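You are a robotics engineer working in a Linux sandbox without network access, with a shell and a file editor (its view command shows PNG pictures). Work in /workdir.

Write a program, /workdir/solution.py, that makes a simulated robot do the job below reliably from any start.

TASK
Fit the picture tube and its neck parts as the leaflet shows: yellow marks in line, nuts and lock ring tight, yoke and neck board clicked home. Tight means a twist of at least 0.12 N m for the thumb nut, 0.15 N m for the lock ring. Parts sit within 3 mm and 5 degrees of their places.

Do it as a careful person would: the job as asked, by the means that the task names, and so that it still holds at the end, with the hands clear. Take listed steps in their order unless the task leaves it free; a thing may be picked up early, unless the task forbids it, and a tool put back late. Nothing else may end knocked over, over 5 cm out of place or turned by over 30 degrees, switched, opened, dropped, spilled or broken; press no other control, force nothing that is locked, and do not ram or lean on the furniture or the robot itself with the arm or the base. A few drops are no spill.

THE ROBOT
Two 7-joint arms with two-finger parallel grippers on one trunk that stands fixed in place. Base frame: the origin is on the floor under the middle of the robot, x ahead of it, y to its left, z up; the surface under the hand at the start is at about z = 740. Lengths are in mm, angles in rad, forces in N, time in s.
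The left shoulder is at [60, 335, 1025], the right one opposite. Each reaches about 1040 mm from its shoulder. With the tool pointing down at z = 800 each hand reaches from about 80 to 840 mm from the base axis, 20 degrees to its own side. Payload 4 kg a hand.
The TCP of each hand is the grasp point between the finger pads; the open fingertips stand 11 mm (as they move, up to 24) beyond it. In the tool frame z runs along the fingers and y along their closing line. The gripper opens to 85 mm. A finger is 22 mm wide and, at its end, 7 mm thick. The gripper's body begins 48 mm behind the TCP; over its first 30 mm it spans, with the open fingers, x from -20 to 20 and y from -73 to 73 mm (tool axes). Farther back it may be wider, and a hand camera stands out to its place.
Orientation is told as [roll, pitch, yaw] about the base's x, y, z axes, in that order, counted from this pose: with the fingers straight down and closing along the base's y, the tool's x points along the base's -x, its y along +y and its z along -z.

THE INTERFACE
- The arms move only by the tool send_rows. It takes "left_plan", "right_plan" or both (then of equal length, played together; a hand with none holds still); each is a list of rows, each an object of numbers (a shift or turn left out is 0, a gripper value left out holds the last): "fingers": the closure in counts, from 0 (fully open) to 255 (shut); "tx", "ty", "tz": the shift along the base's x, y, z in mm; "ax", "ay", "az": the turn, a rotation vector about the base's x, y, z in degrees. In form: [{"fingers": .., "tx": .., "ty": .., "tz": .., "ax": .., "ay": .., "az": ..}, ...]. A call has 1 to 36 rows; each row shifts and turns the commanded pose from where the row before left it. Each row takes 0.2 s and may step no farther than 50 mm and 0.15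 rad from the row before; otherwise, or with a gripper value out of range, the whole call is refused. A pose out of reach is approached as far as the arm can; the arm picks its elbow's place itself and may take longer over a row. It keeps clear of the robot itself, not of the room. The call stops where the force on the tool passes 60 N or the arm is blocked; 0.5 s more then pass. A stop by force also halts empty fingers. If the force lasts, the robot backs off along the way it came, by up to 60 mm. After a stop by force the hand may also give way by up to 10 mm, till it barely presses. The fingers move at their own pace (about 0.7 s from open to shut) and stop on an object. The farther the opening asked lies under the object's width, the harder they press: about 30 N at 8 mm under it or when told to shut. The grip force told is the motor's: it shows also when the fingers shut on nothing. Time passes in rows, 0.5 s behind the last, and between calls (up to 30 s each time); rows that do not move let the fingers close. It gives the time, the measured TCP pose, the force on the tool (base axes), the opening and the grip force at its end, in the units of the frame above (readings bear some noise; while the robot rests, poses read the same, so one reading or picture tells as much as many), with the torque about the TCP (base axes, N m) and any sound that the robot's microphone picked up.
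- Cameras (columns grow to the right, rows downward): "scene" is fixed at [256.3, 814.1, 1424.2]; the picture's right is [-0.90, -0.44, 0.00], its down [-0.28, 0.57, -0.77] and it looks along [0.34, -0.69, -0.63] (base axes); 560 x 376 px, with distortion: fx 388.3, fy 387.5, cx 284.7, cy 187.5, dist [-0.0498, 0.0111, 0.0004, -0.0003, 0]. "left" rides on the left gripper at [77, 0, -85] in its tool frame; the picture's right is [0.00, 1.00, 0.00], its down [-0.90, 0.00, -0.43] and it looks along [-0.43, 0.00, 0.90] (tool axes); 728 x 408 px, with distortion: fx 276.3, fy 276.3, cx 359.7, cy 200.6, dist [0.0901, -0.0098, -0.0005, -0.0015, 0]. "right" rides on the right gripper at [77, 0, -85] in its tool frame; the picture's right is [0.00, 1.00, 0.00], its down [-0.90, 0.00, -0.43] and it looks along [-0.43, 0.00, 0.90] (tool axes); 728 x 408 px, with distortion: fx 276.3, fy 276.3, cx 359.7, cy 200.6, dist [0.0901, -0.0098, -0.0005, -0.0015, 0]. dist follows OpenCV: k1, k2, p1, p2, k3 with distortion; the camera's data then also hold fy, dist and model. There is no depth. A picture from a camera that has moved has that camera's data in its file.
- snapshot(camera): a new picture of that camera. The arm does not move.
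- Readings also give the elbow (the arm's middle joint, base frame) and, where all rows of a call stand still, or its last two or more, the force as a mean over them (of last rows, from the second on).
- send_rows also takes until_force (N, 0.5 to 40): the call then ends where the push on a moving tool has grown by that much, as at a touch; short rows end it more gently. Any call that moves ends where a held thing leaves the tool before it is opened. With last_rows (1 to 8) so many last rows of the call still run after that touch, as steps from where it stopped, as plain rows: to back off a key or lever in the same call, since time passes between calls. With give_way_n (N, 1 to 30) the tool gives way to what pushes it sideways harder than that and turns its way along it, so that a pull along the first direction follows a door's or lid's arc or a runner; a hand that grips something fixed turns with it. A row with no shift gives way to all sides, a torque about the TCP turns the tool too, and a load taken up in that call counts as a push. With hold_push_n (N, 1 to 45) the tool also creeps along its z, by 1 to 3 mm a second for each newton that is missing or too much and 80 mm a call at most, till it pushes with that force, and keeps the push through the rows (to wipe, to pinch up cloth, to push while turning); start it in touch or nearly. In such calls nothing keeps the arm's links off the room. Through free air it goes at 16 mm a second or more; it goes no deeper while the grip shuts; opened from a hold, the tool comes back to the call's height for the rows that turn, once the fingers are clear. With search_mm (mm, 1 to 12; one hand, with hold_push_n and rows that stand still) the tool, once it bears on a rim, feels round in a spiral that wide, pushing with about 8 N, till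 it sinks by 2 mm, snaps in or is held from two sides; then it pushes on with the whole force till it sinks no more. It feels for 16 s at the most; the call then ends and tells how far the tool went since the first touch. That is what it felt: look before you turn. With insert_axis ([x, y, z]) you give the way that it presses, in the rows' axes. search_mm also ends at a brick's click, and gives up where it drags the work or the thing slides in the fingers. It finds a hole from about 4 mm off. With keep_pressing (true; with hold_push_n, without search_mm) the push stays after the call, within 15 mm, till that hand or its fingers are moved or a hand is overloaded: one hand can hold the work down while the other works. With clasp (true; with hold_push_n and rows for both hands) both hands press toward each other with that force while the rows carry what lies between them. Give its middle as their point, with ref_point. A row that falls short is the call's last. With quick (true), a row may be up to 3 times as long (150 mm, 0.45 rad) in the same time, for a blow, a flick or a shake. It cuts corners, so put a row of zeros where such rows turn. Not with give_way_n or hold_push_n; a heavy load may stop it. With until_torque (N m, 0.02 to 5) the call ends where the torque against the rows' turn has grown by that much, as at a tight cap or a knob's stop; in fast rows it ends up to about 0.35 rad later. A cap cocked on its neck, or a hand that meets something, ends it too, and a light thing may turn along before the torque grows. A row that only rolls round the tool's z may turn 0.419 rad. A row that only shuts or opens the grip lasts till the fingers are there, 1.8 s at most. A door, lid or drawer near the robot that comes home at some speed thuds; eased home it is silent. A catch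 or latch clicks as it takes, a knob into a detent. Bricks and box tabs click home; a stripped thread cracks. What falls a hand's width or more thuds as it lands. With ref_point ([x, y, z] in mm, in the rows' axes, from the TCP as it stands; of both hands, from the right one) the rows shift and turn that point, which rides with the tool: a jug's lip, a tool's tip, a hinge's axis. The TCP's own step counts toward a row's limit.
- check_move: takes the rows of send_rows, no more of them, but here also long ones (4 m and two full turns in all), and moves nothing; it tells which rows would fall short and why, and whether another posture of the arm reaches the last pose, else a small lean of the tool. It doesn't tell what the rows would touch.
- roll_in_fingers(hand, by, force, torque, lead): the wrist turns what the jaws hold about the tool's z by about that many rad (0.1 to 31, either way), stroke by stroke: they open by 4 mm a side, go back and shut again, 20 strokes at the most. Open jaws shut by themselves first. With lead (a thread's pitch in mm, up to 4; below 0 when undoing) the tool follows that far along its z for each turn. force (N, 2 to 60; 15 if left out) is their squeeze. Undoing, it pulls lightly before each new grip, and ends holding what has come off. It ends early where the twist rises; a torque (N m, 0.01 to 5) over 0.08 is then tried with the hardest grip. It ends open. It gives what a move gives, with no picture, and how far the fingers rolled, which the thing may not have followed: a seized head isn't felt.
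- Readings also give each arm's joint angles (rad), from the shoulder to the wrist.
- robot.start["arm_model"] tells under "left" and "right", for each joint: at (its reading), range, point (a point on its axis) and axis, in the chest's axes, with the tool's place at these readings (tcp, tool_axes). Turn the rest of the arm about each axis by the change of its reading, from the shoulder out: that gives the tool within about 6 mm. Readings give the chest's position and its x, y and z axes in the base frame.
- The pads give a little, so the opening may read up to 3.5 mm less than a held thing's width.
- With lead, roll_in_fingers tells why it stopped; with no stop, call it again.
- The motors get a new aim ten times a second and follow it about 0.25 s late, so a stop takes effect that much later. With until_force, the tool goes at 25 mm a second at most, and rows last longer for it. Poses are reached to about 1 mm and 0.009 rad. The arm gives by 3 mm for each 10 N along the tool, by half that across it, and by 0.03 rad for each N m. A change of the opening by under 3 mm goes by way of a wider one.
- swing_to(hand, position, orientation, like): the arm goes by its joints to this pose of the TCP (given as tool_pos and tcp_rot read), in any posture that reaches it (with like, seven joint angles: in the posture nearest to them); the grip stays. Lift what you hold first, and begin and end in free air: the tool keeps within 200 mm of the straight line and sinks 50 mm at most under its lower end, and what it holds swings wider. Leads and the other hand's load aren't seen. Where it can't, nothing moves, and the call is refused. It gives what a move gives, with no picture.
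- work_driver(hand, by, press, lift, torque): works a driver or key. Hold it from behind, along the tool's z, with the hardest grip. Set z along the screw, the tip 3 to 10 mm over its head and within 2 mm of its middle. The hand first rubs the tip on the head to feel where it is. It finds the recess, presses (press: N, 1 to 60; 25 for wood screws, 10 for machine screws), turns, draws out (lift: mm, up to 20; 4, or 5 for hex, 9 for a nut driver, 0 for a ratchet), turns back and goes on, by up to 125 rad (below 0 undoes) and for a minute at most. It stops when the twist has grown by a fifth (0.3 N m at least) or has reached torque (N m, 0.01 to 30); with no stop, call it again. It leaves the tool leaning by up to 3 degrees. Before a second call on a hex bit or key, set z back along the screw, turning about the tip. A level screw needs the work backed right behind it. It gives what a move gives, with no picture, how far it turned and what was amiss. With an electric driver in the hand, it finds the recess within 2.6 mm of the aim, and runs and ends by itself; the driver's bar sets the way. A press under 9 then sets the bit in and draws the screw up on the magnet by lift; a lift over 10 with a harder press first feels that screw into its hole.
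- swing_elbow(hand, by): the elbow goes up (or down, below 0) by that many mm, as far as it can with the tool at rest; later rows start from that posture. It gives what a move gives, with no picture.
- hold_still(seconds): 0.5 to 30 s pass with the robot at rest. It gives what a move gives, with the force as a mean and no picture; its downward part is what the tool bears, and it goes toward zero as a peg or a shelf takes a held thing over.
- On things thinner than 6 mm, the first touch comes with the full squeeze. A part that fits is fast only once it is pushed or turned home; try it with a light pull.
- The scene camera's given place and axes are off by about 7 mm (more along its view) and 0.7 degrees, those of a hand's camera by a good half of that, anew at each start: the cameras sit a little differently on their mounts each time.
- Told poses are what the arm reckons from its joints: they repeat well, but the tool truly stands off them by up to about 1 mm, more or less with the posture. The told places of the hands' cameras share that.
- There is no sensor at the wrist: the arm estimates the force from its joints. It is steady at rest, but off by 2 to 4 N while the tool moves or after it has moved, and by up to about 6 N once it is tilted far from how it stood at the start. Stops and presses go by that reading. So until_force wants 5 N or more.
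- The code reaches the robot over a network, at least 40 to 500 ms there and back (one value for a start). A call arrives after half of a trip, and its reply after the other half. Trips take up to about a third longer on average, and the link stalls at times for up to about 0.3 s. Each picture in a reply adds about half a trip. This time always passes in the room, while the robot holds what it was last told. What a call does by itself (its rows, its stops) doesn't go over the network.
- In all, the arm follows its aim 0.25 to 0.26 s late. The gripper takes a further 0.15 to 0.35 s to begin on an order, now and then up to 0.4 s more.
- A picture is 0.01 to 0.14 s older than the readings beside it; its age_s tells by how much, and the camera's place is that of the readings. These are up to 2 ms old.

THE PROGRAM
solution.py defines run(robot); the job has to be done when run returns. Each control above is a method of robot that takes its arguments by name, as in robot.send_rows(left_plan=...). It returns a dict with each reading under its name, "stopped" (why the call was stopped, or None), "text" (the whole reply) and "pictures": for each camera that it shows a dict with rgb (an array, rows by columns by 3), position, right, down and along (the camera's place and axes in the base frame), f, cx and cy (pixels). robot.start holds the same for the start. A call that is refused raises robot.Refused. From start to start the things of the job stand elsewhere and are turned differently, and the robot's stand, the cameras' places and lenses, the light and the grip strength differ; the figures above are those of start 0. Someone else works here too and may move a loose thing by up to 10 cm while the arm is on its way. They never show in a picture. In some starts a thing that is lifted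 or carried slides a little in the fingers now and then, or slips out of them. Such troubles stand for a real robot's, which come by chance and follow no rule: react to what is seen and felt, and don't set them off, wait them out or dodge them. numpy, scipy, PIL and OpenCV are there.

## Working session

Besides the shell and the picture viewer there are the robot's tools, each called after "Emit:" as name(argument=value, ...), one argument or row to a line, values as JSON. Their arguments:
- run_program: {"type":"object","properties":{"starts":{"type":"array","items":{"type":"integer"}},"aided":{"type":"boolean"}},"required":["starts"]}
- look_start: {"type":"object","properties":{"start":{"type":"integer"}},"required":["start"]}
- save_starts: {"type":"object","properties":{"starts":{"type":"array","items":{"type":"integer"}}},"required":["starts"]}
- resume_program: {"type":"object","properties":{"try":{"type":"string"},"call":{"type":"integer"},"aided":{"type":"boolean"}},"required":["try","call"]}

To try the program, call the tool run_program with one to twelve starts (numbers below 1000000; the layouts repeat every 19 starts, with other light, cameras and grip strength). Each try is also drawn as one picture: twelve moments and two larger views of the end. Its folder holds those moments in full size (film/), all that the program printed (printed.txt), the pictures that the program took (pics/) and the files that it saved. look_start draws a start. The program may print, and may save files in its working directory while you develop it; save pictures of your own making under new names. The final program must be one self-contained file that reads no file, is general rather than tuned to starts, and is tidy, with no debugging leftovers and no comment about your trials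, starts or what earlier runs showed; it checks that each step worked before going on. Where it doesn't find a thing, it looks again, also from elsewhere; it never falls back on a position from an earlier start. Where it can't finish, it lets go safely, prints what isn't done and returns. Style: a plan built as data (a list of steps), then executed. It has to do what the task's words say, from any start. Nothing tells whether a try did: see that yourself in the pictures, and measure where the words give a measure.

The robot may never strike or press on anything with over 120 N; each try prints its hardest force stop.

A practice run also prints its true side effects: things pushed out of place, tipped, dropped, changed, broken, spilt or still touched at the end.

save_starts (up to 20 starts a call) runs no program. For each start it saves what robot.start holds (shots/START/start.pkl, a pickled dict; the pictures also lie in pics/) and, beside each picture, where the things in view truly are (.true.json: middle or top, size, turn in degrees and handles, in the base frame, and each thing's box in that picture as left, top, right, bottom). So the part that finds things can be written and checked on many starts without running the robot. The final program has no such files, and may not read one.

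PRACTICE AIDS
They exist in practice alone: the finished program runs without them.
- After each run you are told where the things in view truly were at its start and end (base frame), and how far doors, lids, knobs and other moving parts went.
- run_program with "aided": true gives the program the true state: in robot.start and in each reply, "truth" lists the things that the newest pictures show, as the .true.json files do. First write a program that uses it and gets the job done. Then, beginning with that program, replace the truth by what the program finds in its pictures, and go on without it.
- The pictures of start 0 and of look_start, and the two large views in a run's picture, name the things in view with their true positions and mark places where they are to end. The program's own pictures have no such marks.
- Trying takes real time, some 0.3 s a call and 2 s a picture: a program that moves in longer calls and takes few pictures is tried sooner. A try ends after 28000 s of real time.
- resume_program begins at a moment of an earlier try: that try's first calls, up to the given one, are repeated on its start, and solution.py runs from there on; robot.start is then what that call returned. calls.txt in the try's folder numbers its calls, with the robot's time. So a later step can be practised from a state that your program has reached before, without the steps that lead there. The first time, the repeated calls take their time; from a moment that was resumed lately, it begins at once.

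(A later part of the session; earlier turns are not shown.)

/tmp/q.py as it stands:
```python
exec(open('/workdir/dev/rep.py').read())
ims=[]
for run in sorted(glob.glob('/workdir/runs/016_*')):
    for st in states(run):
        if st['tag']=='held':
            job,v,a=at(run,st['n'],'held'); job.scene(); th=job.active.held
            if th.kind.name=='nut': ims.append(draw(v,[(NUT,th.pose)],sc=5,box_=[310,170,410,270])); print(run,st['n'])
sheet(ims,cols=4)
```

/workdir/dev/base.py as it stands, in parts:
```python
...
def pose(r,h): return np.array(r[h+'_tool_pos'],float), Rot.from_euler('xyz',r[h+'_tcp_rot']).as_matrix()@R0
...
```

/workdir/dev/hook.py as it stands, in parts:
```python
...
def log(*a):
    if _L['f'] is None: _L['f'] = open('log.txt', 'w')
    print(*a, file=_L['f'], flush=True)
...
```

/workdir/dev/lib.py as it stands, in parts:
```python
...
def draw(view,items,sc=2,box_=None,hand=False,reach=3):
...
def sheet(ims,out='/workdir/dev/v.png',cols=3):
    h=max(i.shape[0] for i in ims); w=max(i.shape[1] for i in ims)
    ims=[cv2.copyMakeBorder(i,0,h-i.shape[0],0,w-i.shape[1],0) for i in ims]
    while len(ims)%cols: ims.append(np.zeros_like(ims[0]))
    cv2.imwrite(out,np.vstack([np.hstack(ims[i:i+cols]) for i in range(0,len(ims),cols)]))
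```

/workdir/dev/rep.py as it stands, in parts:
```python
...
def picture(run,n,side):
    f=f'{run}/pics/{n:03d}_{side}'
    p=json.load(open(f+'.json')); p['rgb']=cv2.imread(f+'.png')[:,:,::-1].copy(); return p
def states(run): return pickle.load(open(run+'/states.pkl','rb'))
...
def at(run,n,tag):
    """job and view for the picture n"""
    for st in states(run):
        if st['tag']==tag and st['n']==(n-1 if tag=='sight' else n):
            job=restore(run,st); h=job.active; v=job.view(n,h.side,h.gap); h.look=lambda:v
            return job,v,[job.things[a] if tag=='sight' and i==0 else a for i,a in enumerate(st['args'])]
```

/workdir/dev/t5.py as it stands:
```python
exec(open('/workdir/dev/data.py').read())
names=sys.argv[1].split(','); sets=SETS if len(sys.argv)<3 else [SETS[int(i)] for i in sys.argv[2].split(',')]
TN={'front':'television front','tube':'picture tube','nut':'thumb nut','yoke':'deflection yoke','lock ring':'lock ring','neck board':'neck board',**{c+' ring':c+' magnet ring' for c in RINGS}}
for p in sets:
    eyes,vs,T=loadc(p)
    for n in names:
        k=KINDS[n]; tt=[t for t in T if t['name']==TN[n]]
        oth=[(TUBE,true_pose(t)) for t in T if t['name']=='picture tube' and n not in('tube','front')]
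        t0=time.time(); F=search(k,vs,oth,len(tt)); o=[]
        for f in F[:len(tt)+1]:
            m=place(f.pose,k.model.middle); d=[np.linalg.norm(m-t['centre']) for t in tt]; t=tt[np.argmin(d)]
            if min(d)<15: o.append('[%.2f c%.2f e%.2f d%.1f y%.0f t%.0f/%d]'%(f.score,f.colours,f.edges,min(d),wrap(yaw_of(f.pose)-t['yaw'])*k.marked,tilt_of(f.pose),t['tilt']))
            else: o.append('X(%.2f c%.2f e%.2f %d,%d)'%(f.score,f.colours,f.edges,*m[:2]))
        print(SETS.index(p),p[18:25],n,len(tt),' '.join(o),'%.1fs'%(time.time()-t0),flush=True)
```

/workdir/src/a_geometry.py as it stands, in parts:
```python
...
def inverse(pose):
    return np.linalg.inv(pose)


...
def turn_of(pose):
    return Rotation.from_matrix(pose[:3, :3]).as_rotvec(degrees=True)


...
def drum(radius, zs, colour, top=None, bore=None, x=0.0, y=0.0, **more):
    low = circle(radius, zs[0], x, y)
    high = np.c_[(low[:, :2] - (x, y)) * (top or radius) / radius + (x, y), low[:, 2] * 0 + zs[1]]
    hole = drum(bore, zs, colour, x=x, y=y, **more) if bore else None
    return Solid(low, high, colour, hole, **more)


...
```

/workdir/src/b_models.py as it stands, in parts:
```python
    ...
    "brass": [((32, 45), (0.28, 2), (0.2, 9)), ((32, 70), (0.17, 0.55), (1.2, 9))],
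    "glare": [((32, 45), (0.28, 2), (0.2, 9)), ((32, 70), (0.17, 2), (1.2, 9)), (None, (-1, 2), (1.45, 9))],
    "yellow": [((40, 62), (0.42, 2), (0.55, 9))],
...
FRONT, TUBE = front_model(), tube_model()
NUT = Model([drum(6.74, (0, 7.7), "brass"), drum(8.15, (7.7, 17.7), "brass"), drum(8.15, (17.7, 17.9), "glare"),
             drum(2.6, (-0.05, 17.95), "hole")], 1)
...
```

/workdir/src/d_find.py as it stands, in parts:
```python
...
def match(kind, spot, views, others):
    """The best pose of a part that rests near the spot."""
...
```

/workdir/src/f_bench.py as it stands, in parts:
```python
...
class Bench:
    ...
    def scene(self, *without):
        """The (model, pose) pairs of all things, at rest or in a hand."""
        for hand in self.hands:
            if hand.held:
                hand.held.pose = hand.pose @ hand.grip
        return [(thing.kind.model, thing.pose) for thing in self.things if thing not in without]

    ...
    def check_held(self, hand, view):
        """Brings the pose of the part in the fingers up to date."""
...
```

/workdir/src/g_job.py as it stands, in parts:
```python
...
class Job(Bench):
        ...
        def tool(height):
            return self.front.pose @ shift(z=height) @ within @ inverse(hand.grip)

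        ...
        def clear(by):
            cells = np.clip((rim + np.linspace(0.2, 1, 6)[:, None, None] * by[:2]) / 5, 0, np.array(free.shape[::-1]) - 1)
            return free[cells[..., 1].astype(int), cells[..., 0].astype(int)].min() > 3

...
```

View /workdir/dev/v.png

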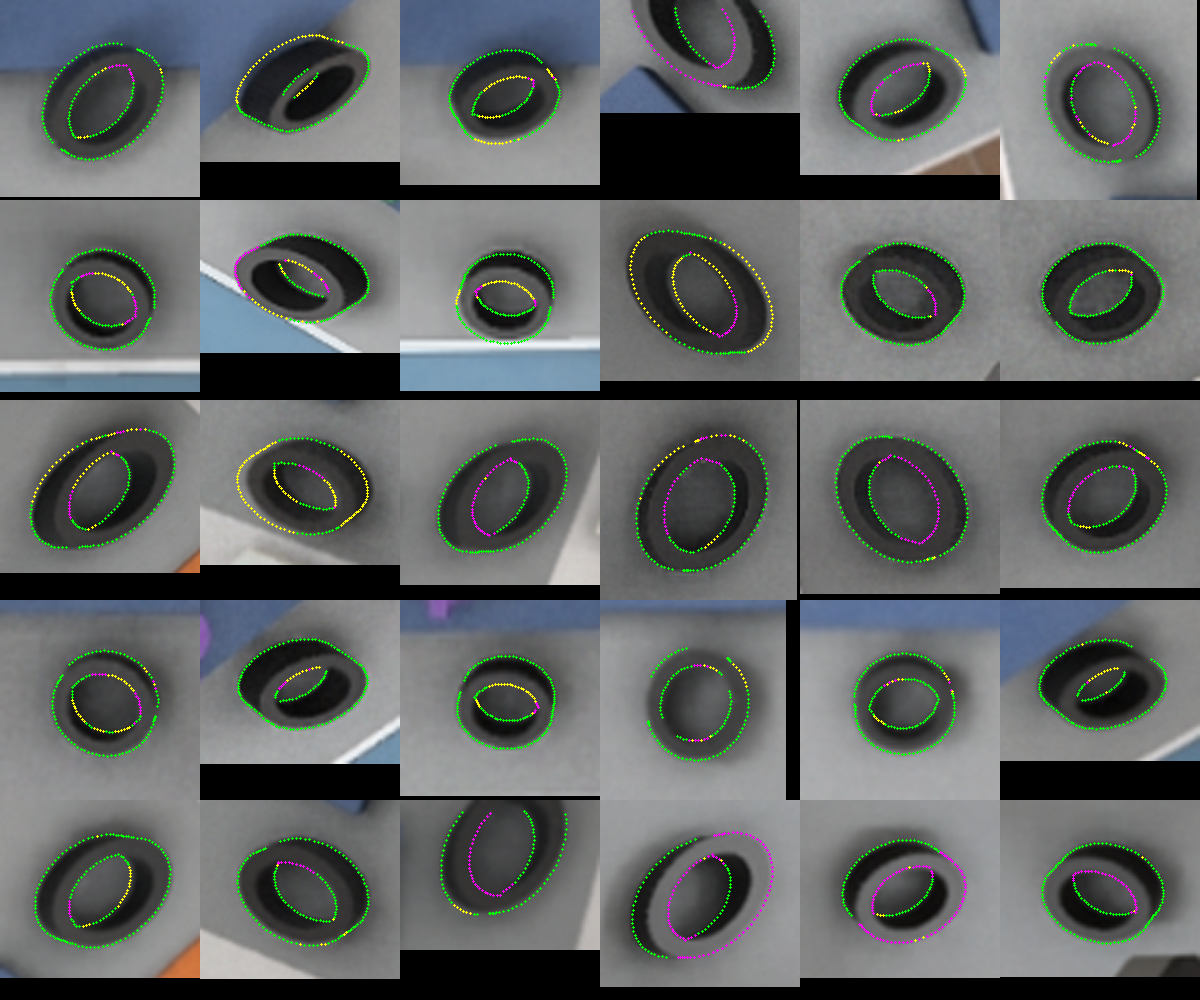

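```bash
cd /workdir && ls runs/016_start13/pics runs/016_start13 | tr '\n' ' '; grep -c snapshot runs/016_start13/calls.txt; grep snapshot runs/016_start13/calls.txt | tr '\n' ' '
```

```text
runs/016_start13: calls.txt film film.png log.txt pics printed.txt solution.py states.pkl  runs/016_start13/pics: 000_left.json 000_left.png 000_right.json 000_right.png 000_scene.json 000_scene.png 008_right.json 008_right.png 010_right.json 010_right.png 012_right.json 012_right.png 016_left.json 016_left.png 018_left.json 018_left.png 021_left.json 021_left.png 023_left.json 023_left.png 026_left.json 026_left.png 028_left.json 028_left.png 032_right.json 032_right.png 035_right.json 035_right.png 037_right.json 037_right.png 042_left.json 042_left.png 045_left.json 045_left.png 051_left.json 051_left.png 055_left.json 055_left.png 065_left.json 065_left.png 067_left.json 067_left.png 076_left.json 076_left.png 079_left.json 079_left.png 087_left.json 087_left.png 099_left.json 099_left.png 111_left.json 111_left.png 122_left.json 122_left.png 134_left.json 134_left.png 145_left.json 145_left.png 26
6 13.8 s snapshot 8 15.5 s snapshot 10 17.3 s snapshot 13 22.0 s snapshot 15 24.6 s snapshot 17 26.3 s snapshot 19 30.6 s snapshot 21 34.8 s snapshot 23 38.9 s snapshot 26 49.4 s snapshot 28 54.3 s snapshot 30 58.6 s snapshot 33 82.5 s snapshot 35 88.2 s snapshot 40 99.5 s snapshot 43 102.7 s snapshot 51 116.2 s snapshot 53 118.8 s snapshot 60 131.6 s snapshot 63 135.1 s snapshot 69 148.2 s snapshot 79 173.0 s snapshot 89 197.7 s snapshot 98 221.8 s snapshot 108 245.8 s snapshot 118 270.2 s snapshot 
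```

```bash
cd /workdir && python3 - <<'E'
p='dev/rep.py'; s=open(p).read()
s=s.replace("""    f=f'{run}/pics/{n:03d}_{side}'
""","""    shots=[int(l.split()[0]) for l in open(run+'/calls.txt') if 'snapshot' in l]
    files=sorted((f[:-5] for f in glob.glob(run+'/pics/*.json') if '/000_' not in f and 'true' not in f),key=lambda f:int(f.split('/')[-1].split('_')[0]))
    assert len(files)==len(shots),(len(files),len(shots))
    f=files[shots.index(n)]; assert f.endswith(side)
""")
open(p,'w').write(s)
E
python3 /tmp/q.py
```

```text
/workdir/runs/016_start13 60
/workdir/runs/016_start13 63
/workdir/runs/016_start3 61
/workdir/runs/016_start3 64
/workdir/runs/016_start4 63
/workdir/runs/016_start4 66
/workdir/runs/016_start7 67
/workdir/runs/016_start7 70
```

View /workdir/dev/v.png

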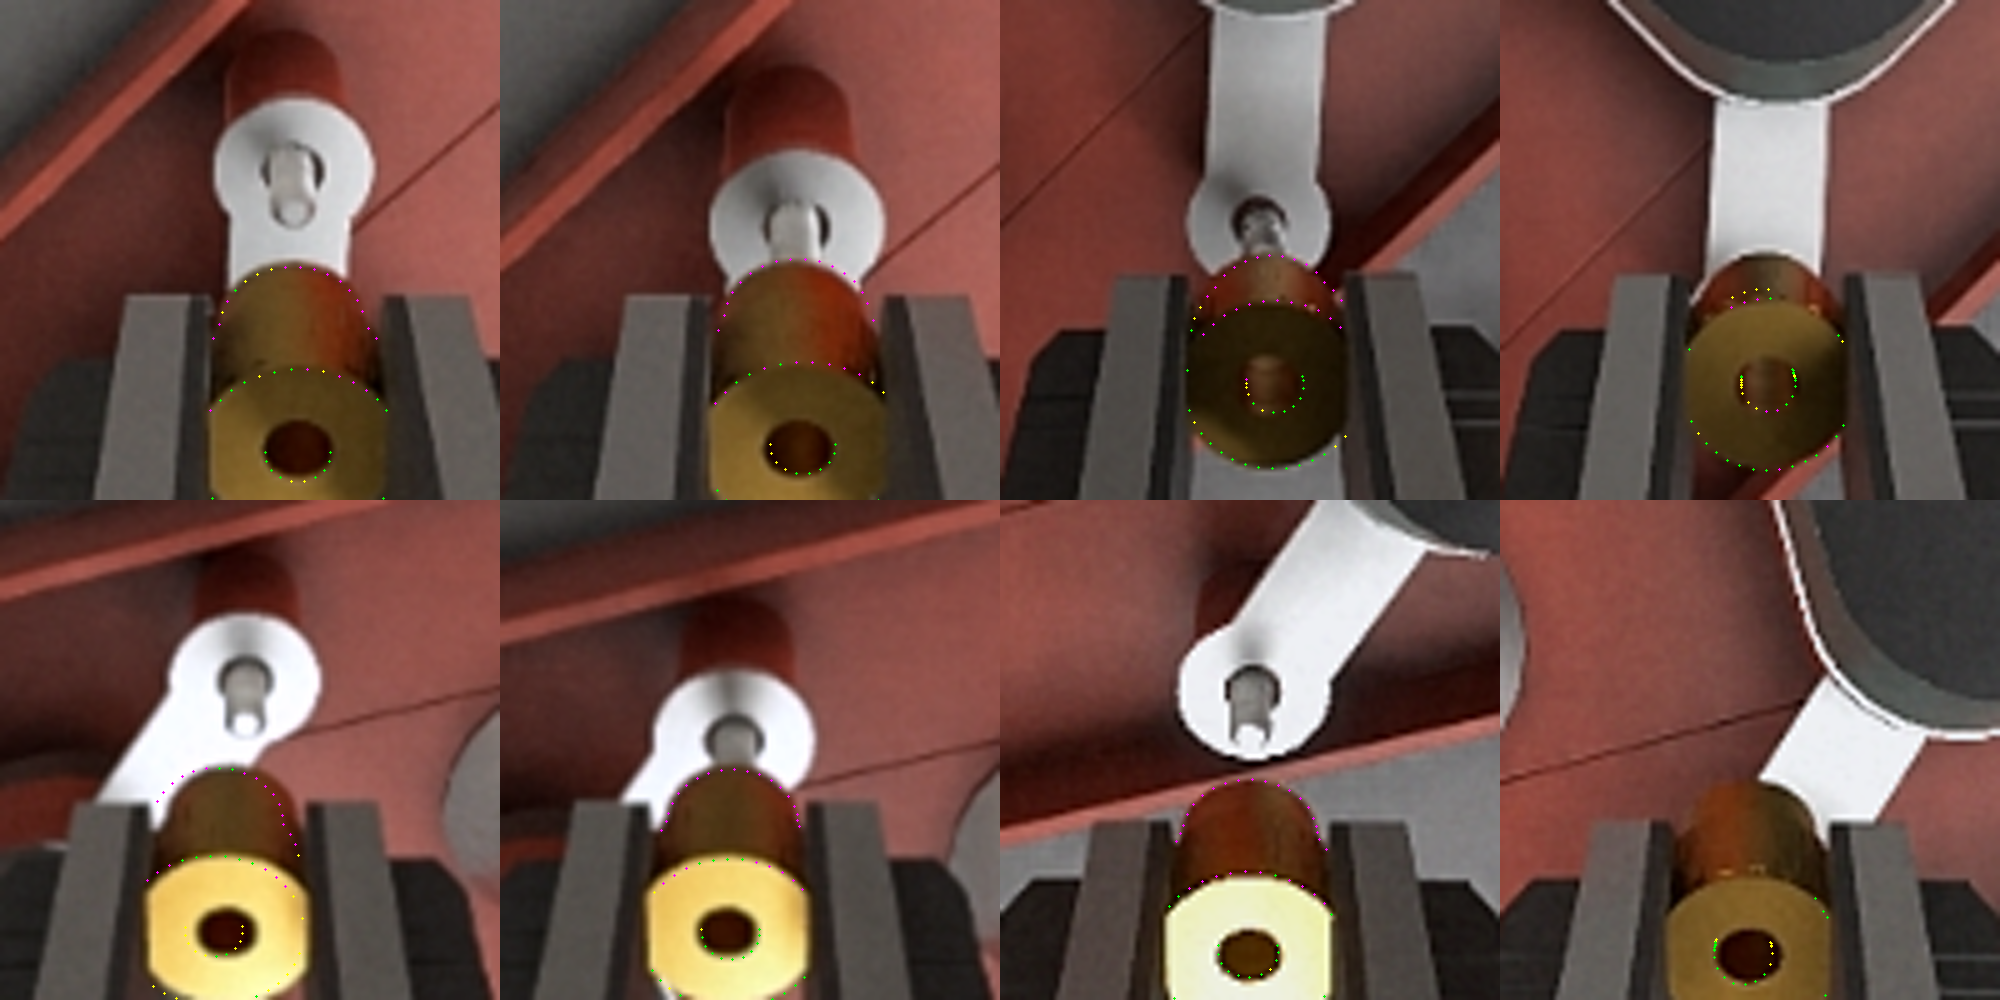

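```bash
cd /workdir && sed -n '/STEP nut 1 tighten/,$p' runs/016_start13/log.txt | head -30 | cut -c1-230; cat > /tmp/q.py <<'E'
exec(open('/workdir/dev/rep.py').read())
for run,n in (('13',60),('4',63),('7',67),('3',61)):
    job,v,a=at('/workdir/runs/016_start'+run,n,'held')
    im=v.image/v.eye.grey; hsv=cv2.cvtColor(im,cv2.COLOR_RGB2HSV)
    r={'13':235,'4':232,'7':236,'3':227}[run]
    print(run); print(hsv[r,338:388:2].T*[[1],[100],[100]])
E
python3 /tmp/q.py
```

```text
STEP nut 1 tighten #67 t141
   #68 148.0 send_ l n23 [ -5.1   4.5 -12.    0.8  -2.4 150.3] f154  -> [665.2  55.8 828.1] [  0.3   0.1 -74.6] F[-0.5  0.7  0.7] T[-0.26, -0.05, 0.0] g34.0 q[  37   63   37   49  -34   76 -114]  
   check_work @69 front [599.8 111.1 758.5] y-89.8 t0.2 | err [-0.2  1.1 -1.5] dy0 truetilt 0 foot 740.0 change [-0.1 -0.3 -0.6] [-0.1  0.  -0.1] e0.95 n144 cpu0.1
   #70 149.2 send_ l n1 [-1.2  0.2 -0.9 -0.2  0.2  0.4]  -> [664.4  56.  827.7] [  0.   -0.4 -74.1] F[-0.5  0.6  0.6] T[-0.26, -0.08, -0.14] g34.0 q[  37   63   37   50  -34   76 -114]  
   #71 150.1 send_ l n1 [-0.4  0.  -0.5  0.4  0.1 -0.1]  -> [663.3  56.3 826.8] [ -0.2   0.3 -74.1] F[-0.6  0.3  1.1] T[-0.15, -0.19, -0.03] g34.0 q[  37   63   37   49  -34   77 -115]  
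   #72 151.2 send_ l n1 [ 0.7 -0.3  0.4 -0.2 -0.3 -0.1]  -> [664.2  55.8 827.3] [  0.3   0.1 -74.1] F[-0.8  0.7  1.1] T[-0.15, -0.21, -0.12] g34.0 q[  37   63   37   49  -34   76 -115]  
   #73 152.9 send_ l n5 [  0.   0. -22.  -0.   0.  -0.] {'until_force': 8} -> [664.2  56.  805.4] [  0.2   0.1 -74.1] F[-0.4  0.8  1.8] T[-0.25, -0.19, -0.01] g34.0 q[  37   64   37   51  -34   74 -114]  
   screw
   #74 159.5 send_ l n14 [   0.     0.    -0.6    0.     0.  -280. ] f255 {'until_torque': 0.25} -> [663.8  56.2 804.9] [0.1 0.  5.5] F[0.4 0.1 1.2] T[-0.13, -0.13, -0.12] g0.0 q[  9  69 -49  48  46  77 130]  
   screw SETBACK the nut isn't in the fingers
   #75 160.8 send_ l n1 [0 0 0 0 0 0] f169  -> [663.7  55.9 805. ] [0.  0.  5.5] F[0.4 0.3 1.2] T[-0.14, -0.12, -0.18] g28.8 q[  9  69 -49  48  46  77 130]  
   #76 162.0 send_ l n2 [ 0.  0. 25.  0.  0. -0.]  -> [663.8  55.3 829.7] [0.  0.  5.5] F[-0.4 -0.6  1.1] T[-0.12, -0.06, -0.17] g28.8 q[ 10  67 -49  47  45  80 131]  
   #77 171.4 send_ l n36 [  0.2   0.6  30.    0.   -0.  258.1] f154  -> [663.4  55.6 859.3] [  0.3  -0.2 -95.9] F[0.  0.1 1.3] T[-0.08, -0.03, -0.09] g34.0 q[  23   58   -4   47    4   75 -110]  
   #78 172.9 send_ l n4 [  0.    0.1 -32.5   0.    0.   22.1] f154  -> [664.4  54.8 829.1] [  0.2  -0.3 -74. ] F[-0.4 -1.1  1.9] T[-0.01, -0.22, -0.18] g34.0 q[  25   60    1   48   -1   72 -130]  
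   check_work @79 front [599.4 110.8 757.5] y-89.9 t0.1 | err [-0.6  0.8 -2.5] dy0 truetilt 0 foot 740.0 change [-0.4 -0.3 -1. ] [ 0.  0. -0.] e0.95 n143 cpu0.1
   #80 174.2 send_ l n1 [-0.8  0.9 -2.9  0.2  0.2 -0.2]  -> [662.7  56.8 824.3] [  0.    0.3 -74.1] F[-0.8  0.1  1.5] T[-0.13, -0.2, -0.02] g34.0 q[  24   60   -1   48    1   72 -131]  
   #81 175.1 send_ l n1 [ 0.9 -1.1  1.9 -0.3 -0.1 -0.2]  -> [663.7  55.3 826.4] [  0.    0.3 -74.1] F[-0.3 -0.6  1.9] T[-0.14, -0.02, -0.21] g34.0 q[  24   60   -1   48    1   72 -131]  
   #82 176.0 send_ l n1 [-0.1  0.4 -0.2 -0.3 -0.1 -0.2]  -> [663.9  55.9 825.8] [ -0.3  -0.2 -74.6] F[-0.5 -0.4  2.1] T[-0.16, -0.15, -0.13] g34.0 q[  24   60   -1   48    1   72 -130]  
   #83 177.8 send_ l n5 [  0.   0. -22.   0.  -0.   0.] {'until_force': 8} -> [663.5  55.9 803.7] [  0.   -0.3 -74.6] F[ 0.8 -0.4  0.8] T[-0.14, -0.12, -0.03] g34.0 q[  24   61   -1   50    1   69 -130]  
   screw
   #84 183.9 send_ l n14 [   0.     0.    -0.6    0.     0.  -280. ] f255 {'until_torque': 0.25} -> [664.   55.9 803.5] [-0.3 -0.5  5.6] F[0.1 0.4 1.5] T[-0.14, 0.06, -0.04] g0.0 q[  8  70 -52  49  50  77 128]  
   screw SETBACK the nut isn't in the fingers
   #85 185.4 send_ l n1 [0 0 0 0 0 0] f169  -> [664.   55.7 803.5] [-0.3 -0.5  5.8] F[0.1 0.3 1.4] T[-0.12, 0.08, 0.01] g28.8 q[  8  70 -52  49  50  77 128]  
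   #86 186.7 send_ l n2 [ 0.  0. 25.  0.  0.  0.]  -> [663.3  55.6 829.1] [-0.3 -0.5  5.8] F[ 0.   0.1 -0.2] T[-0.21, -0.17, -0.03] g28.8 q[  8  68 -53  48  49  80 129]  
   #87 196.1 send_ l n36 [  0.2   0.   30.   -1.1   1.1 257.8] f154  -> [663.6  55.7 858.9] [  0.5   0.1 -96.5] F[0.3 0.4 0.9] T[-0.13, -0.16, 0.07] g34.0 q[  21   58  -10   47    9   75 -112]  
   #88 197.5 send_ l n4 [  0.    0.  -32.9   0.    0.   22.1] f154  -> [664.6  55.  827.4] [  0.4   0.  -74.4] F[-0.1  0.3  2. ] T[-0.02, -0.09, 0.03] g34.0 q[  23   60   -5   48    5   72 -132]  
   check_work @89 front [599.3 110.9 757.9] y-89.8 t0.2 | err [-0.7  0.9 -2.1] dy0 truetilt 0 foot 740.0 change [-0.   0.1  0.4] [-0. -0.  0.] e0.95 n142 cpu0.1
   #90 198.7 send_ l n1 [-1.1  0.8 -0.8 -0.1  0.4  0.2]  -> [662.9  57.  825.1] [ -0.2   0.3 -74.4] F[0.7 0.  2. ] T[-0.01, 0.12, 0.14] g34.0 q[  23   60   -5   48    4   72 -132]  
   #91 199.8 send_ l n1 [ 0.6 -1.2  1.5 -0.2 -0.2  0.2]  -> [663.3  55.7 826.6] [ -0.1  -0.1 -74.1] F[-0.3  0.6  0.9] T[-0.19, 0.01, 0.04] g34.0 q[  23   60   -5   48    4   72 -132]  
   #92 201.6 send_ l n5 [  0.   0. -22.   0.  -0.  -0.] {'until_force': 8} -> [663.4  55.6 804.3] [ -0.1  -0.1 -74.1] F[0.5 0.1 3. ] T[-0.05, -0.05, 0.07] g34.0 q[  23   62   -4   49    4   69 -132]  
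13
[[16.01 30.56 25.64 12.65 27.18 33.55 26.15 19.89 24.01 30.15 36.3  35.45 36.29 35.42 36.63 31.31 30.55 25.2  21.29 19.71 17.54 17.25 17.74 14.98 14.62]
 [ 8.11  9.76 11.72  9.52  8.55 13.39 21.11 65.67 67.23 66.68 68.53 65.67 64.63 67.69 68.82 70.83 73.8  81.44 81.27 86.27 83.74 91.68 84.33 62.12 41.35]
 [68.42 70.44 70.44 71.78 71.78 29.52 31.53 30.19 44.27 45.62 48.3  58.36 66.41 68.42 73.12 75.8  76.47 74.46 81.17 80.5  76.47 66.41 61.72 58.36 48.3 ]]
4
[[ 40.58 253.5  286.01  20.55  23.16  28.62  34.24  35.26  35.51  33.33  32.82  31.6   28.02  22.49  17.35  12.58   7.36  14.33  19.45  12.65  13.39  19.02  24.69  19.06   9.2 ]
 [ 18.09   2.67   2.98  53.45  68.56  65.75  66.93  66.93  66.96  69.41  67.35  71.15  74.04  80.38  80.34  73.59  39.21  49.22  22.01  14.78  15.57  14.15  16.15  25.29  38.18]
 [ 22.66 138.08 172.97  52.63  61.4   62.86  62.86  62.86  60.67  60.67  61.4   64.32  65.78  64.32  67.98  73.09  96.48  30.7   40.93  63.59  60.67  61.4   62.86  63.59 100.87]]
7
[[ 19.33  10.85  19.04  17.2   14.18  16.33  17.12  19.55  19.37  18.78  16.88  18.31  21.11  23.26  26.25  25.22  20.9   18.45   9.86  26.31  25.44  24.52  20.45  33.85  20.5 ]
 [ 22.37  37.06  33.41  15.57  52.2   91.93  82.41  86.15  87.97  92.84  89.67  86.94  83.73  74.72  72.11  73.61  89.77  66.7    9.51  25.17  21.95  11.45  10.84  13.07  14.77]
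 [ 55.48  26.07  28.74  57.49  61.5   50.8   62.17  64.17  68.18  66.85  66.18  62.84  58.82  59.49  58.82  62.17  53.48  57.49 110.3   27.41  25.4   54.81  52.14  53.48  52.14]]
3
[[ 29.78  26.26  24.81  22.07  10.14   8.53   8.15  13.41  13.33  14.02  17.64  23.22  27.84  27.89  25.69  21.27  17.86  14.2   13.55   5.8   12.69  13.78   6.69  23.19  24.43]
 [  9.26  10.67   7.79  18.78  34.58  47.23  64.16  83.39  86.07  84.49  76.21  67.88  54.95  54.77  54.84  64.4   73.16  82.47  78.27 100.    52.61  25.24  16.18  11.13  13.53]
 [ 55.03  54.33  56.44  19.05  22.58  59.97  62.79  63.5   65.61  63.5   62.09  63.5   73.37  76.2   82.55  79.02  73.37  64.2   55.03  28.93  43.04  22.58  31.04  58.56  58.56]]
```

```bash
cd /workdir && cat > dev/track.py <<'E'
import re,sys,glob,numpy as np
np.set_printoptions(suppress=True,precision=2,linewidth=200)
num=lambda s:np.array(s.split(),float)
for f in sys.argv[1:]:
    cmd={}; out=[]
    for l in open(f):
        m=re.match(r'\s+#(\d+) (\S+) (\w+) (\w) n(\d+) \[(.*?)\](.*?)-> \[(.*?)\] \[(.*?)\]',l)
        if not m: continue
        s=m[4]; tot=num(m[6]); p=num(m[8])
        if m[3]=='swing': cmd[s]=np.array([540,420*(1 if s=='l' else -1),1080.]) if int(m[1])<6 else p
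        elif s not in cmd: continue
        elif 'STOP' in l: cmd[s][2]=p[2]
        else: cmd[s]=cmd[s]+tot[:3]
        out.append((m[1],s,m[5],tot,p-cmd[s]))
    for o in out[:70]: print(*o)
    print(np.std([o[4] for o in out[:60]],axis=0))
E
python3 dev/track.py runs/016_start4/log.txt
```

```text
3 r 0 [0. 0. 0. 0. 0. 0.] [-0.1  0.3  0. ]
4 l 0 [0. 0. 0. 0. 0. 0.] [ 0.1  0.4 -0.2]
5 r 1 [ 0.1 -0.3  0.  -0.2  0.   0.2] [-0.1 -0.4  0. ]
7 r 4 [  0.  170.7   0.    0.4   0.1  -0.3] [0.3 0.2 0.3]
9 r 4 [ -0.4 164.4  -0.3  -0.   -0.1   0.2] [ 0.  -1.4 -0.4]
11 r 10 [ -69.7 -413.4    0.7   -0.2   -0.1   -1.7] [0.2 1.2 0.3]
12 l 1 [-0.1 -0.4  0.2  0.2 -0.2 -0. ] [0.  0.1 0. ]
14 l 4 [   0.1 -169.7   -0.2   -0.4    0.2    0.1] [-0.2 -0.6  0. ]
16 l 4 [   0.2 -164.3    0.    -0.1    0.2   -0.3] [-0.1  1.2  0.1]
18 l 5 [ -6.1 -75.8  -0.1   0.1   0.1 -34.3] [0.3 0.6 0.1]
20 l 4 [-12.4  17.6 -80.   -0.2  -0.5 -29.3] [ 0.3 -0.2  0.4]
22 l 16 [ -0.    0.8  -0.3   0.2  -0.  119.8] [0.2 0.8 0.6]
24 l 17 [  0.1  -1.   -0.2  -0.3  -0.2 120.2] [-0.5 -0.2  0.3]
26 l 26 [ -51.3  473.    80.3    0.2    0.1 -174.2] [ 0.6 -0.4  0.3]
27 r 12 [ 50.1 528.2 -80.7  -0.1  -0.2  69.8] [ 0.6 -0.7  0.5]
29 r 16 [  -0.4    1.9   -0.2   -0.1    0.2 -120. ] [0.2 0.2 0.7]
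31 r 17 [   0.4   -0.9   -0.2   -0.    -0.2 -120.3] [ 0.  -0.4  1.2]
33 r 25 [ -50.1 -530.2   79.5   -0.3   -0.1  170.3] [-0.3 -1.9  0.9]
34 l 10 [ 100.5 -191.9  -83.1    0.1    0.1  -54.9] [ 1.2 -1.2  0.8]
36 l 6 [ -0.5   0.8 -27.3   0.   -0.   34.7] [ 1.4 -0.2  0.4]
38 l 1 [-0.2 -1.1  0.8  0.1  0.1 -0.2] [ 1.  -0.7  0.7]
39 l 14 [  0.4   0.5 -67.7   0.    0.1  -0.1] [ 0.7 -0.2  0.8]
40 l 1 [0. 0. 0. 0. 0. 0.] [ 1.  -0.5  1.2]
41 l 4 [ 0.  0. 25.  0.  0. -0.] [ 1.4 -0.5  0.8]
42 l 10 [ -52.7 -254.1   13.3   -0.     0.   -10.5] [ 0.8 -0.6  0.5]
44 l 1 [ 1.2  1.3  0.2  0.1 -0.6 -0.3] [-0.2 -0.9  1. ]
45 l 6 [  1.    0.3 -25.5  -0.2   0.2   0.1] [ 0.7 -0.   0.1]
47 l 1 [-0.3  0.5 -0.  -0.4  0.4  0.1] [ 0.7 -0.   0. ]
48 l 7 [  0.    0.  -24.9   0.    0.    0. ] [ 0.6 -0.1  0. ]
49 l 1 [0. 0. 0. 0. 0. 0.] [ 0.8 -0.2  0.1]
50 l 2 [ 0.  0. 45.  0.  0.  0.] [ 0.7 -0.1  0. ]
51 l 14 [-50.6 443.6 138.8   0.2   0.2  31.4] [ 0. -0.  0.]
52 r 22 [-152.5  782.9 -219.6   -0.3    0.1   -1.4] [-1.4 -1.7  2.3]
54 r 10 [  4.6  13.  -67.7   0.3  -0.  -57. ] [-0.6 -2.   2.2]
56 r 1 [-1.  -0.4 -1.  -0.2  0.1  0.3] [-1.1 -2.8  0.5]
57 r 1 [ 0.5  0.8  1.7  0.3  0.  -0.2] [-1.  -2.8  1.5]
58 r 1 [-0.1  0.  -1.  -0.3  0.1  0.3] [-1.2 -3.1  0.6]
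59 r 4 [  0.2   0.3 -19.    0.3   0.   -0.2] [-1.4 -3.1  0.7]
60 r 1 [0. 0. 0. 0. 0. 0.] [-1.4 -3.   1.2]
61 r 4 [ 0.  0. 25. -0.  0.  0.] [-1.1 -2.8  0.8]
62 r 26 [ 264.9 -316.9   36.2   -0.    -0.1  -43.9] [-0.8 -2.8  0.7]
64 r 1 [-0.6 -1.4  0.7 -0.3  0.1  0.2] [-1.1 -2.7  0.5]
65 r 3 [  0.3  -0.1 -14.8   0.3   0.2   0. ] [-0.7 -2.6  0.5]
67 r 3 [ -3.6   0.8   7.5  -5.6 -20.3   0.2] [-0.6 -2.9  0.9]
68 r 1 [-0.1  0.3 -0.4  0.4 -0.4 -0.1] [-0.6 -3.1  1.1]
69 r 5 [  0.    0.  -18.2   0.    0.   -0. ] [-0.8 -3.1  0.7]
70 r 1 [0. 0. 0. 0. 0. 0.] [-0.8 -3.1  1. ]
71 r 2 [ 0.  0. 28.  0.  0.  0.] [-0.5 -2.3  0.9]
72 r 20 [-112.1 -477.4  242.9  -12.8   24.7   99.4] [-1.2 -3.4  0.9]
73 l 32 [ 115.8 -524.7 -251.7    0.1    0.2  193.5] [ 1.4 -0.7  0.3]
75 l 1 [-0.5  2.3 -1.1 -0.3  0.3  0.1] [ 1.1 -1.   1.1]
76 l 1 [ 0.3  0.3 -0.8  0.4 -0.1  0.1] [ 1.8 -0.1  1.1]
77 l 1 [-0.7 -0.9  0.  -0.1 -0.2 -0. ] [ 1.7 -0.5  1.3]
78 l 5 [  0.   0. -22.  -0.  -0.  -0.] [1.1 0.1 0.5]
79 l 15 [   0.     0.    -0.6    0.     0.  -290. ] [ 1.6 -0.6  0.8]
80 l 1 [0. 0. 0. 0. 0. 0.] [ 1.5 -0.3  2. ]
81 l 2 [ 0.  0. 25.  0.  0.  0.] [1.9 0.3 0.5]
82 l 36 [ -0.1  -0.4  30.   -0.4  -0.2 260.2] [ 2.1 -0.1  1.2]
83 l 5 [ -0.   -0.  -31.8  -0.    0.   29.7] [ 2.  -0.6  1.8]
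85 l 1 [-0.1  0.8 -1.7 -0.  -0.  -0.3] [1.7 0.3 0.6]
86 l 1 [ 0.3 -0.9  1.2 -0.1 -0.  -0.3] [ 1.7 -0.4  0.7]
87 l 1 [ 0.   0.7 -0.1 -0.1 -0.   0.3] [1.4 0.2 0.6]
88 l 5 [  0.   0. -22.  -0.  -0.  -0.] [ 2.  -0.1  0.6]
89 l 15 [   0.     0.    -0.6    0.     0.  -290. ] [2.1 0.2 1.7]
90 l 1 [0. 0. 0. 0. 0. 0.] [2.1 0.3 1.2]
91 l 2 [ 0.  0. 25.  0.  0.  0.] [1.7 0.2 1.2]
92 l 36 [  0.   -0.6  30.   -0.1   0.9 260.1] [ 1.8 -0.   1.6]
93 l 5 [  0.   -0.1 -32.9   0.    0.   29.7] [2.2 0.7 1.9]
95 l 1 [-0.4 -0.3 -0.3  0.1  0.2  0.2] [2.  0.5 1.7]
96 l 5 [  0.   0. -22.  -0.   0.  -0.] [2.  0.4 1.6]
[0.97 1.28 0.57]
```

```bash
cd /workdir && python3 - <<'E'
p='src/b_models.py'; s=open(p).read()
s=s.replace('''    "glare": [''','''    "mirror": [((24, 45), (0.28, 2), (0.2, 9)), ((32, 70), (0.17, 0.55), (1.2, 9)), ((9, 45), (0.66, 2), (0.2, 9))],
    "glare": [''')
s=s.replace('drum(6.74, (0, 7.7), "brass"), drum(8.15, (7.7, 17.7), "brass")','drum(6.74, (0, 7.7), "mirror"), drum(8.15, (7.7, 17.7), "mirror")')
open(p,'w').write(s)
E
cat > dev/th.py <<'E'
exec(open('/workdir/dev/rep.py').read())
_ref=refine; RL=[]
def refine(*a,**k):
    r=_ref(*a,**k); RL.append('%.2f(c%.2f e%.2f)'%r[1:]); return r
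name=sys.argv[1]; ims=[]
for run in sorted(sum((glob.glob('/workdir/runs/'+g) for g in sys.argv[2].split(',')),[])):
    logs=open(run+'/log.txt').read()
    for st in states(run):
        if st['tag']=='held':
            h=st['hands'][st['active']]
            if name not in st['things'][h['held']][0]: continue
            job,v,a=at(run,st['n'],'held'); job.scene(); th=job.active.held; old=th.pose; RL.clear()
            try: job.check_held(job.active,v); r=''
            except Setback as e: r='SETBACK'
            job.scene(); tool=job.active.pose[:3,:3]
            print(run[14:],st['n'],th.kind.name,'change',tool.T@(th.pose-old)[:3,3],tool.T@turn_of(th.pose@inverse(old)),RL,r)
            ims.append(draw(v,[(th.kind.model,th.pose)],sc=300))
sheet(ims[:24],cols=6)
E
python3 dev/th.py nut '016*'; python3 dev/t5.py nut
```

```text
016_start13 60 nut change [ 0.54 -0.03  0.16] [ 0.08  0.58 -0.  ] ['0.95(c0.96 e0.98)'] 
016_start13 63 nut change [-0.36 -0.4   0.2 ] [ 0.05  0.3  -0.  ] ['0.96(c0.97 e0.98)'] 
016_start3 61 nut change [ 0.32 -0.62  0.03] [0.01 1.14 0.  ] ['0.84(c0.88 e0.89)'] 
016_start3 64 nut change [-0.08 -0.33  0.  ] [0.06 0.18 0.03] ['0.89(c0.95 e0.86)'] 
016_start4 63 nut change [ 0.52  1.2  -0.37] [-0.23  0.66 -0.  ] ['0.95(c0.95 e1.00)'] 
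016_start4 66 nut change [ 0.65 -0.2  -0.29] [-0.18  0.34  0.  ] ['0.93(c0.94 e0.98)'] 
016_start7 67 nut change [ 0.2   0.06 -0.42] [0.15 1.04 0.  ] ['0.96(c0.98 e0.96)'] 
016_start7 70 nut change [0.08 0.49 0.18] [-0.02  0.11 -0.01] ['0.73(c0.86 e0.69)'] 
0 start0/ nut 4 [0.91 c0.91 e0.99 d1.6 y0 t0/0] [0.88 c0.92 e0.92 d2.2 y0 t0/0] [0.86 c0.89 e0.93 d1.3 y0 t0/0] [0.86 c0.92 e0.87 d6.1 y-0 t0/0] 3.1s
1 start1/ nut 4 [0.93 c0.93 e0.99 d1.2 y0 t0/0] [0.93 c0.93 e0.99 d1.1 y-0 t0/0] [0.90 c0.92 e0.95 d2.0 y-0 t0/0] [0.89 c0.91 e0.95 d1.0 y0 t0/0] 2.9s
2 start3/ nut 4 [0.98 c0.98 e1.00 d1.3 y-0 t0/0] [0.90 c0.91 e0.96 d1.4 y0 t0/0] [0.88 c0.90 e0.96 d2.0 y-0 t0/0] [0.78 c0.83 e0.89 d2.0 y0 t90/90] 2.9s
3 start7/ nut 4 [0.96 c0.97 e0.99 d2.3 y-0 t0/0] [0.94 c0.96 e0.97 d1.7 y0 t0/0] [0.93 c0.95 e0.96 d1.6 y-0 t0/0] [0.91 c0.92 e0.98 d1.2 y0 t0/0] 3.6s
4 start11 nut 4 [0.91 c0.93 e0.95 d1.9 y-0 t0/0] [0.84 c0.89 e0.89 d2.8 y-0 t0/0] [0.82 c0.86 e0.92 d2.4 y0 t0/0] [0.81 c0.89 e0.83 d1.7 y0 t90/90] 3.0s
5 start12 nut 4 [0.95 c0.96 e0.99 d1.7 y-0 t0/0] [0.79 c0.85 e0.87 d1.5 y0 t0/0] [0.79 c0.85 e0.85 d1.8 y0 t0/0] [0.78 c0.85 e0.83 d1.4 y0 t0/0] 3.3s
6 start13 nut 4 [0.94 c0.94 e0.99 d1.5 y-0 t0/0] [0.91 c0.92 e0.98 d0.6 y0 t0/0] [0.87 c0.93 e0.89 d1.7 y-0 t0/0] [0.79 c0.88 e0.79 d1.3 y0 t0/0] 3.1s
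7 start16 nut 4 [0.96 c0.97 e0.98 d1.6 y0 t0/0] [0.95 c0.96 e0.99 d1.6 y0 t0/0] [0.91 c0.92 e0.99 d2.5 y0 t0/0] [0.89 c0.91 e0.96 d1.6 y0 t0/0] 3.0s
8 start17 nut 4 [0.94 c0.96 e0.96 d1.9 y-0 t0/0] [0.87 c0.93 e0.87 d1.0 y0 t0/0] [0.86 c0.92 e0.88 d2.0 y0 t0/0] [0.77 c0.82 e0.86 d2.4 y-0 t0/0] 2.8s
9 start21 nut 4 [0.93 c0.93 e0.99 d1.7 y0 t0/0] [0.92 c0.93 e0.98 d1.2 y-0 t0/0] [0.92 c0.95 e0.93 d2.9 y0 t0/0] [0.90 c0.90 e0.99 d0.8 y0 t0/0] 3.2s
10 start22 nut 4 [0.82 c0.90 e0.82 d2.3 y-0 t0/0] [0.80 c0.87 e0.84 d1.6 y0 t0/0] [0.77 c0.84 e0.83 d1.5 y0 t90/90] [0.74 c0.84 e0.77 d1.2 y-0 t0/0] 2.7s
11 start24 nut 4 [0.94 c0.94 e1.00 d0.7 y0 t0/0] [0.94 c0.95 e0.99 d0.4 y-0 t0/0] [0.93 c0.93 e0.99 d1.3 y-0 t0/0] [0.92 c0.92 e0.99 d1.0 y0 t0/0] 3.1s
12 start25 nut 4 [0.97 c0.98 e0.98 d1.4 y0 t0/0] [0.95 c0.95 e0.99 d1.9 y-0 t0/0] [0.93 c0.95 e0.97 d1.0 y0 t0/0] [0.81 c0.86 e0.89 d1.0 y0 t90/90] 3.0s
13 start26 nut 4 [0.93 c0.94 e0.98 d2.1 y0 t0/0] [0.80 c0.84 e0.90 d2.8 y0 t0/0] [0.79 c0.91 e0.73 d4.9 y-0 t0/0] [0.78 c0.91 e0.72 d1.8 y-0 t0/0] X(0.59 c0.92 e0.29 666,-147) 8.5s
14 start27 nut 4 [0.92 c0.92 e1.00 d2.2 y-0 t0/0] [0.87 c0.88 e0.99 d1.7 y0 t0/0] [0.83 c0.84 e0.96 d0.8 y0 t0/0] [0.81 c0.84 e0.92 d1.7 y0 t0/0] X(0.59 c0.94 e0.26 710,-634) 3.2s
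15 start29 nut 4 [0.91 c0.91 e0.99 d2.2 y-0 t0/0] [0.82 c0.87 e0.89 d4.0 y0 t0/0] [0.82 c0.84 e0.95 d1.8 y-0 t0/0] [0.81 c0.88 e0.83 d3.6 y-0 t0/0] 4.1s
```

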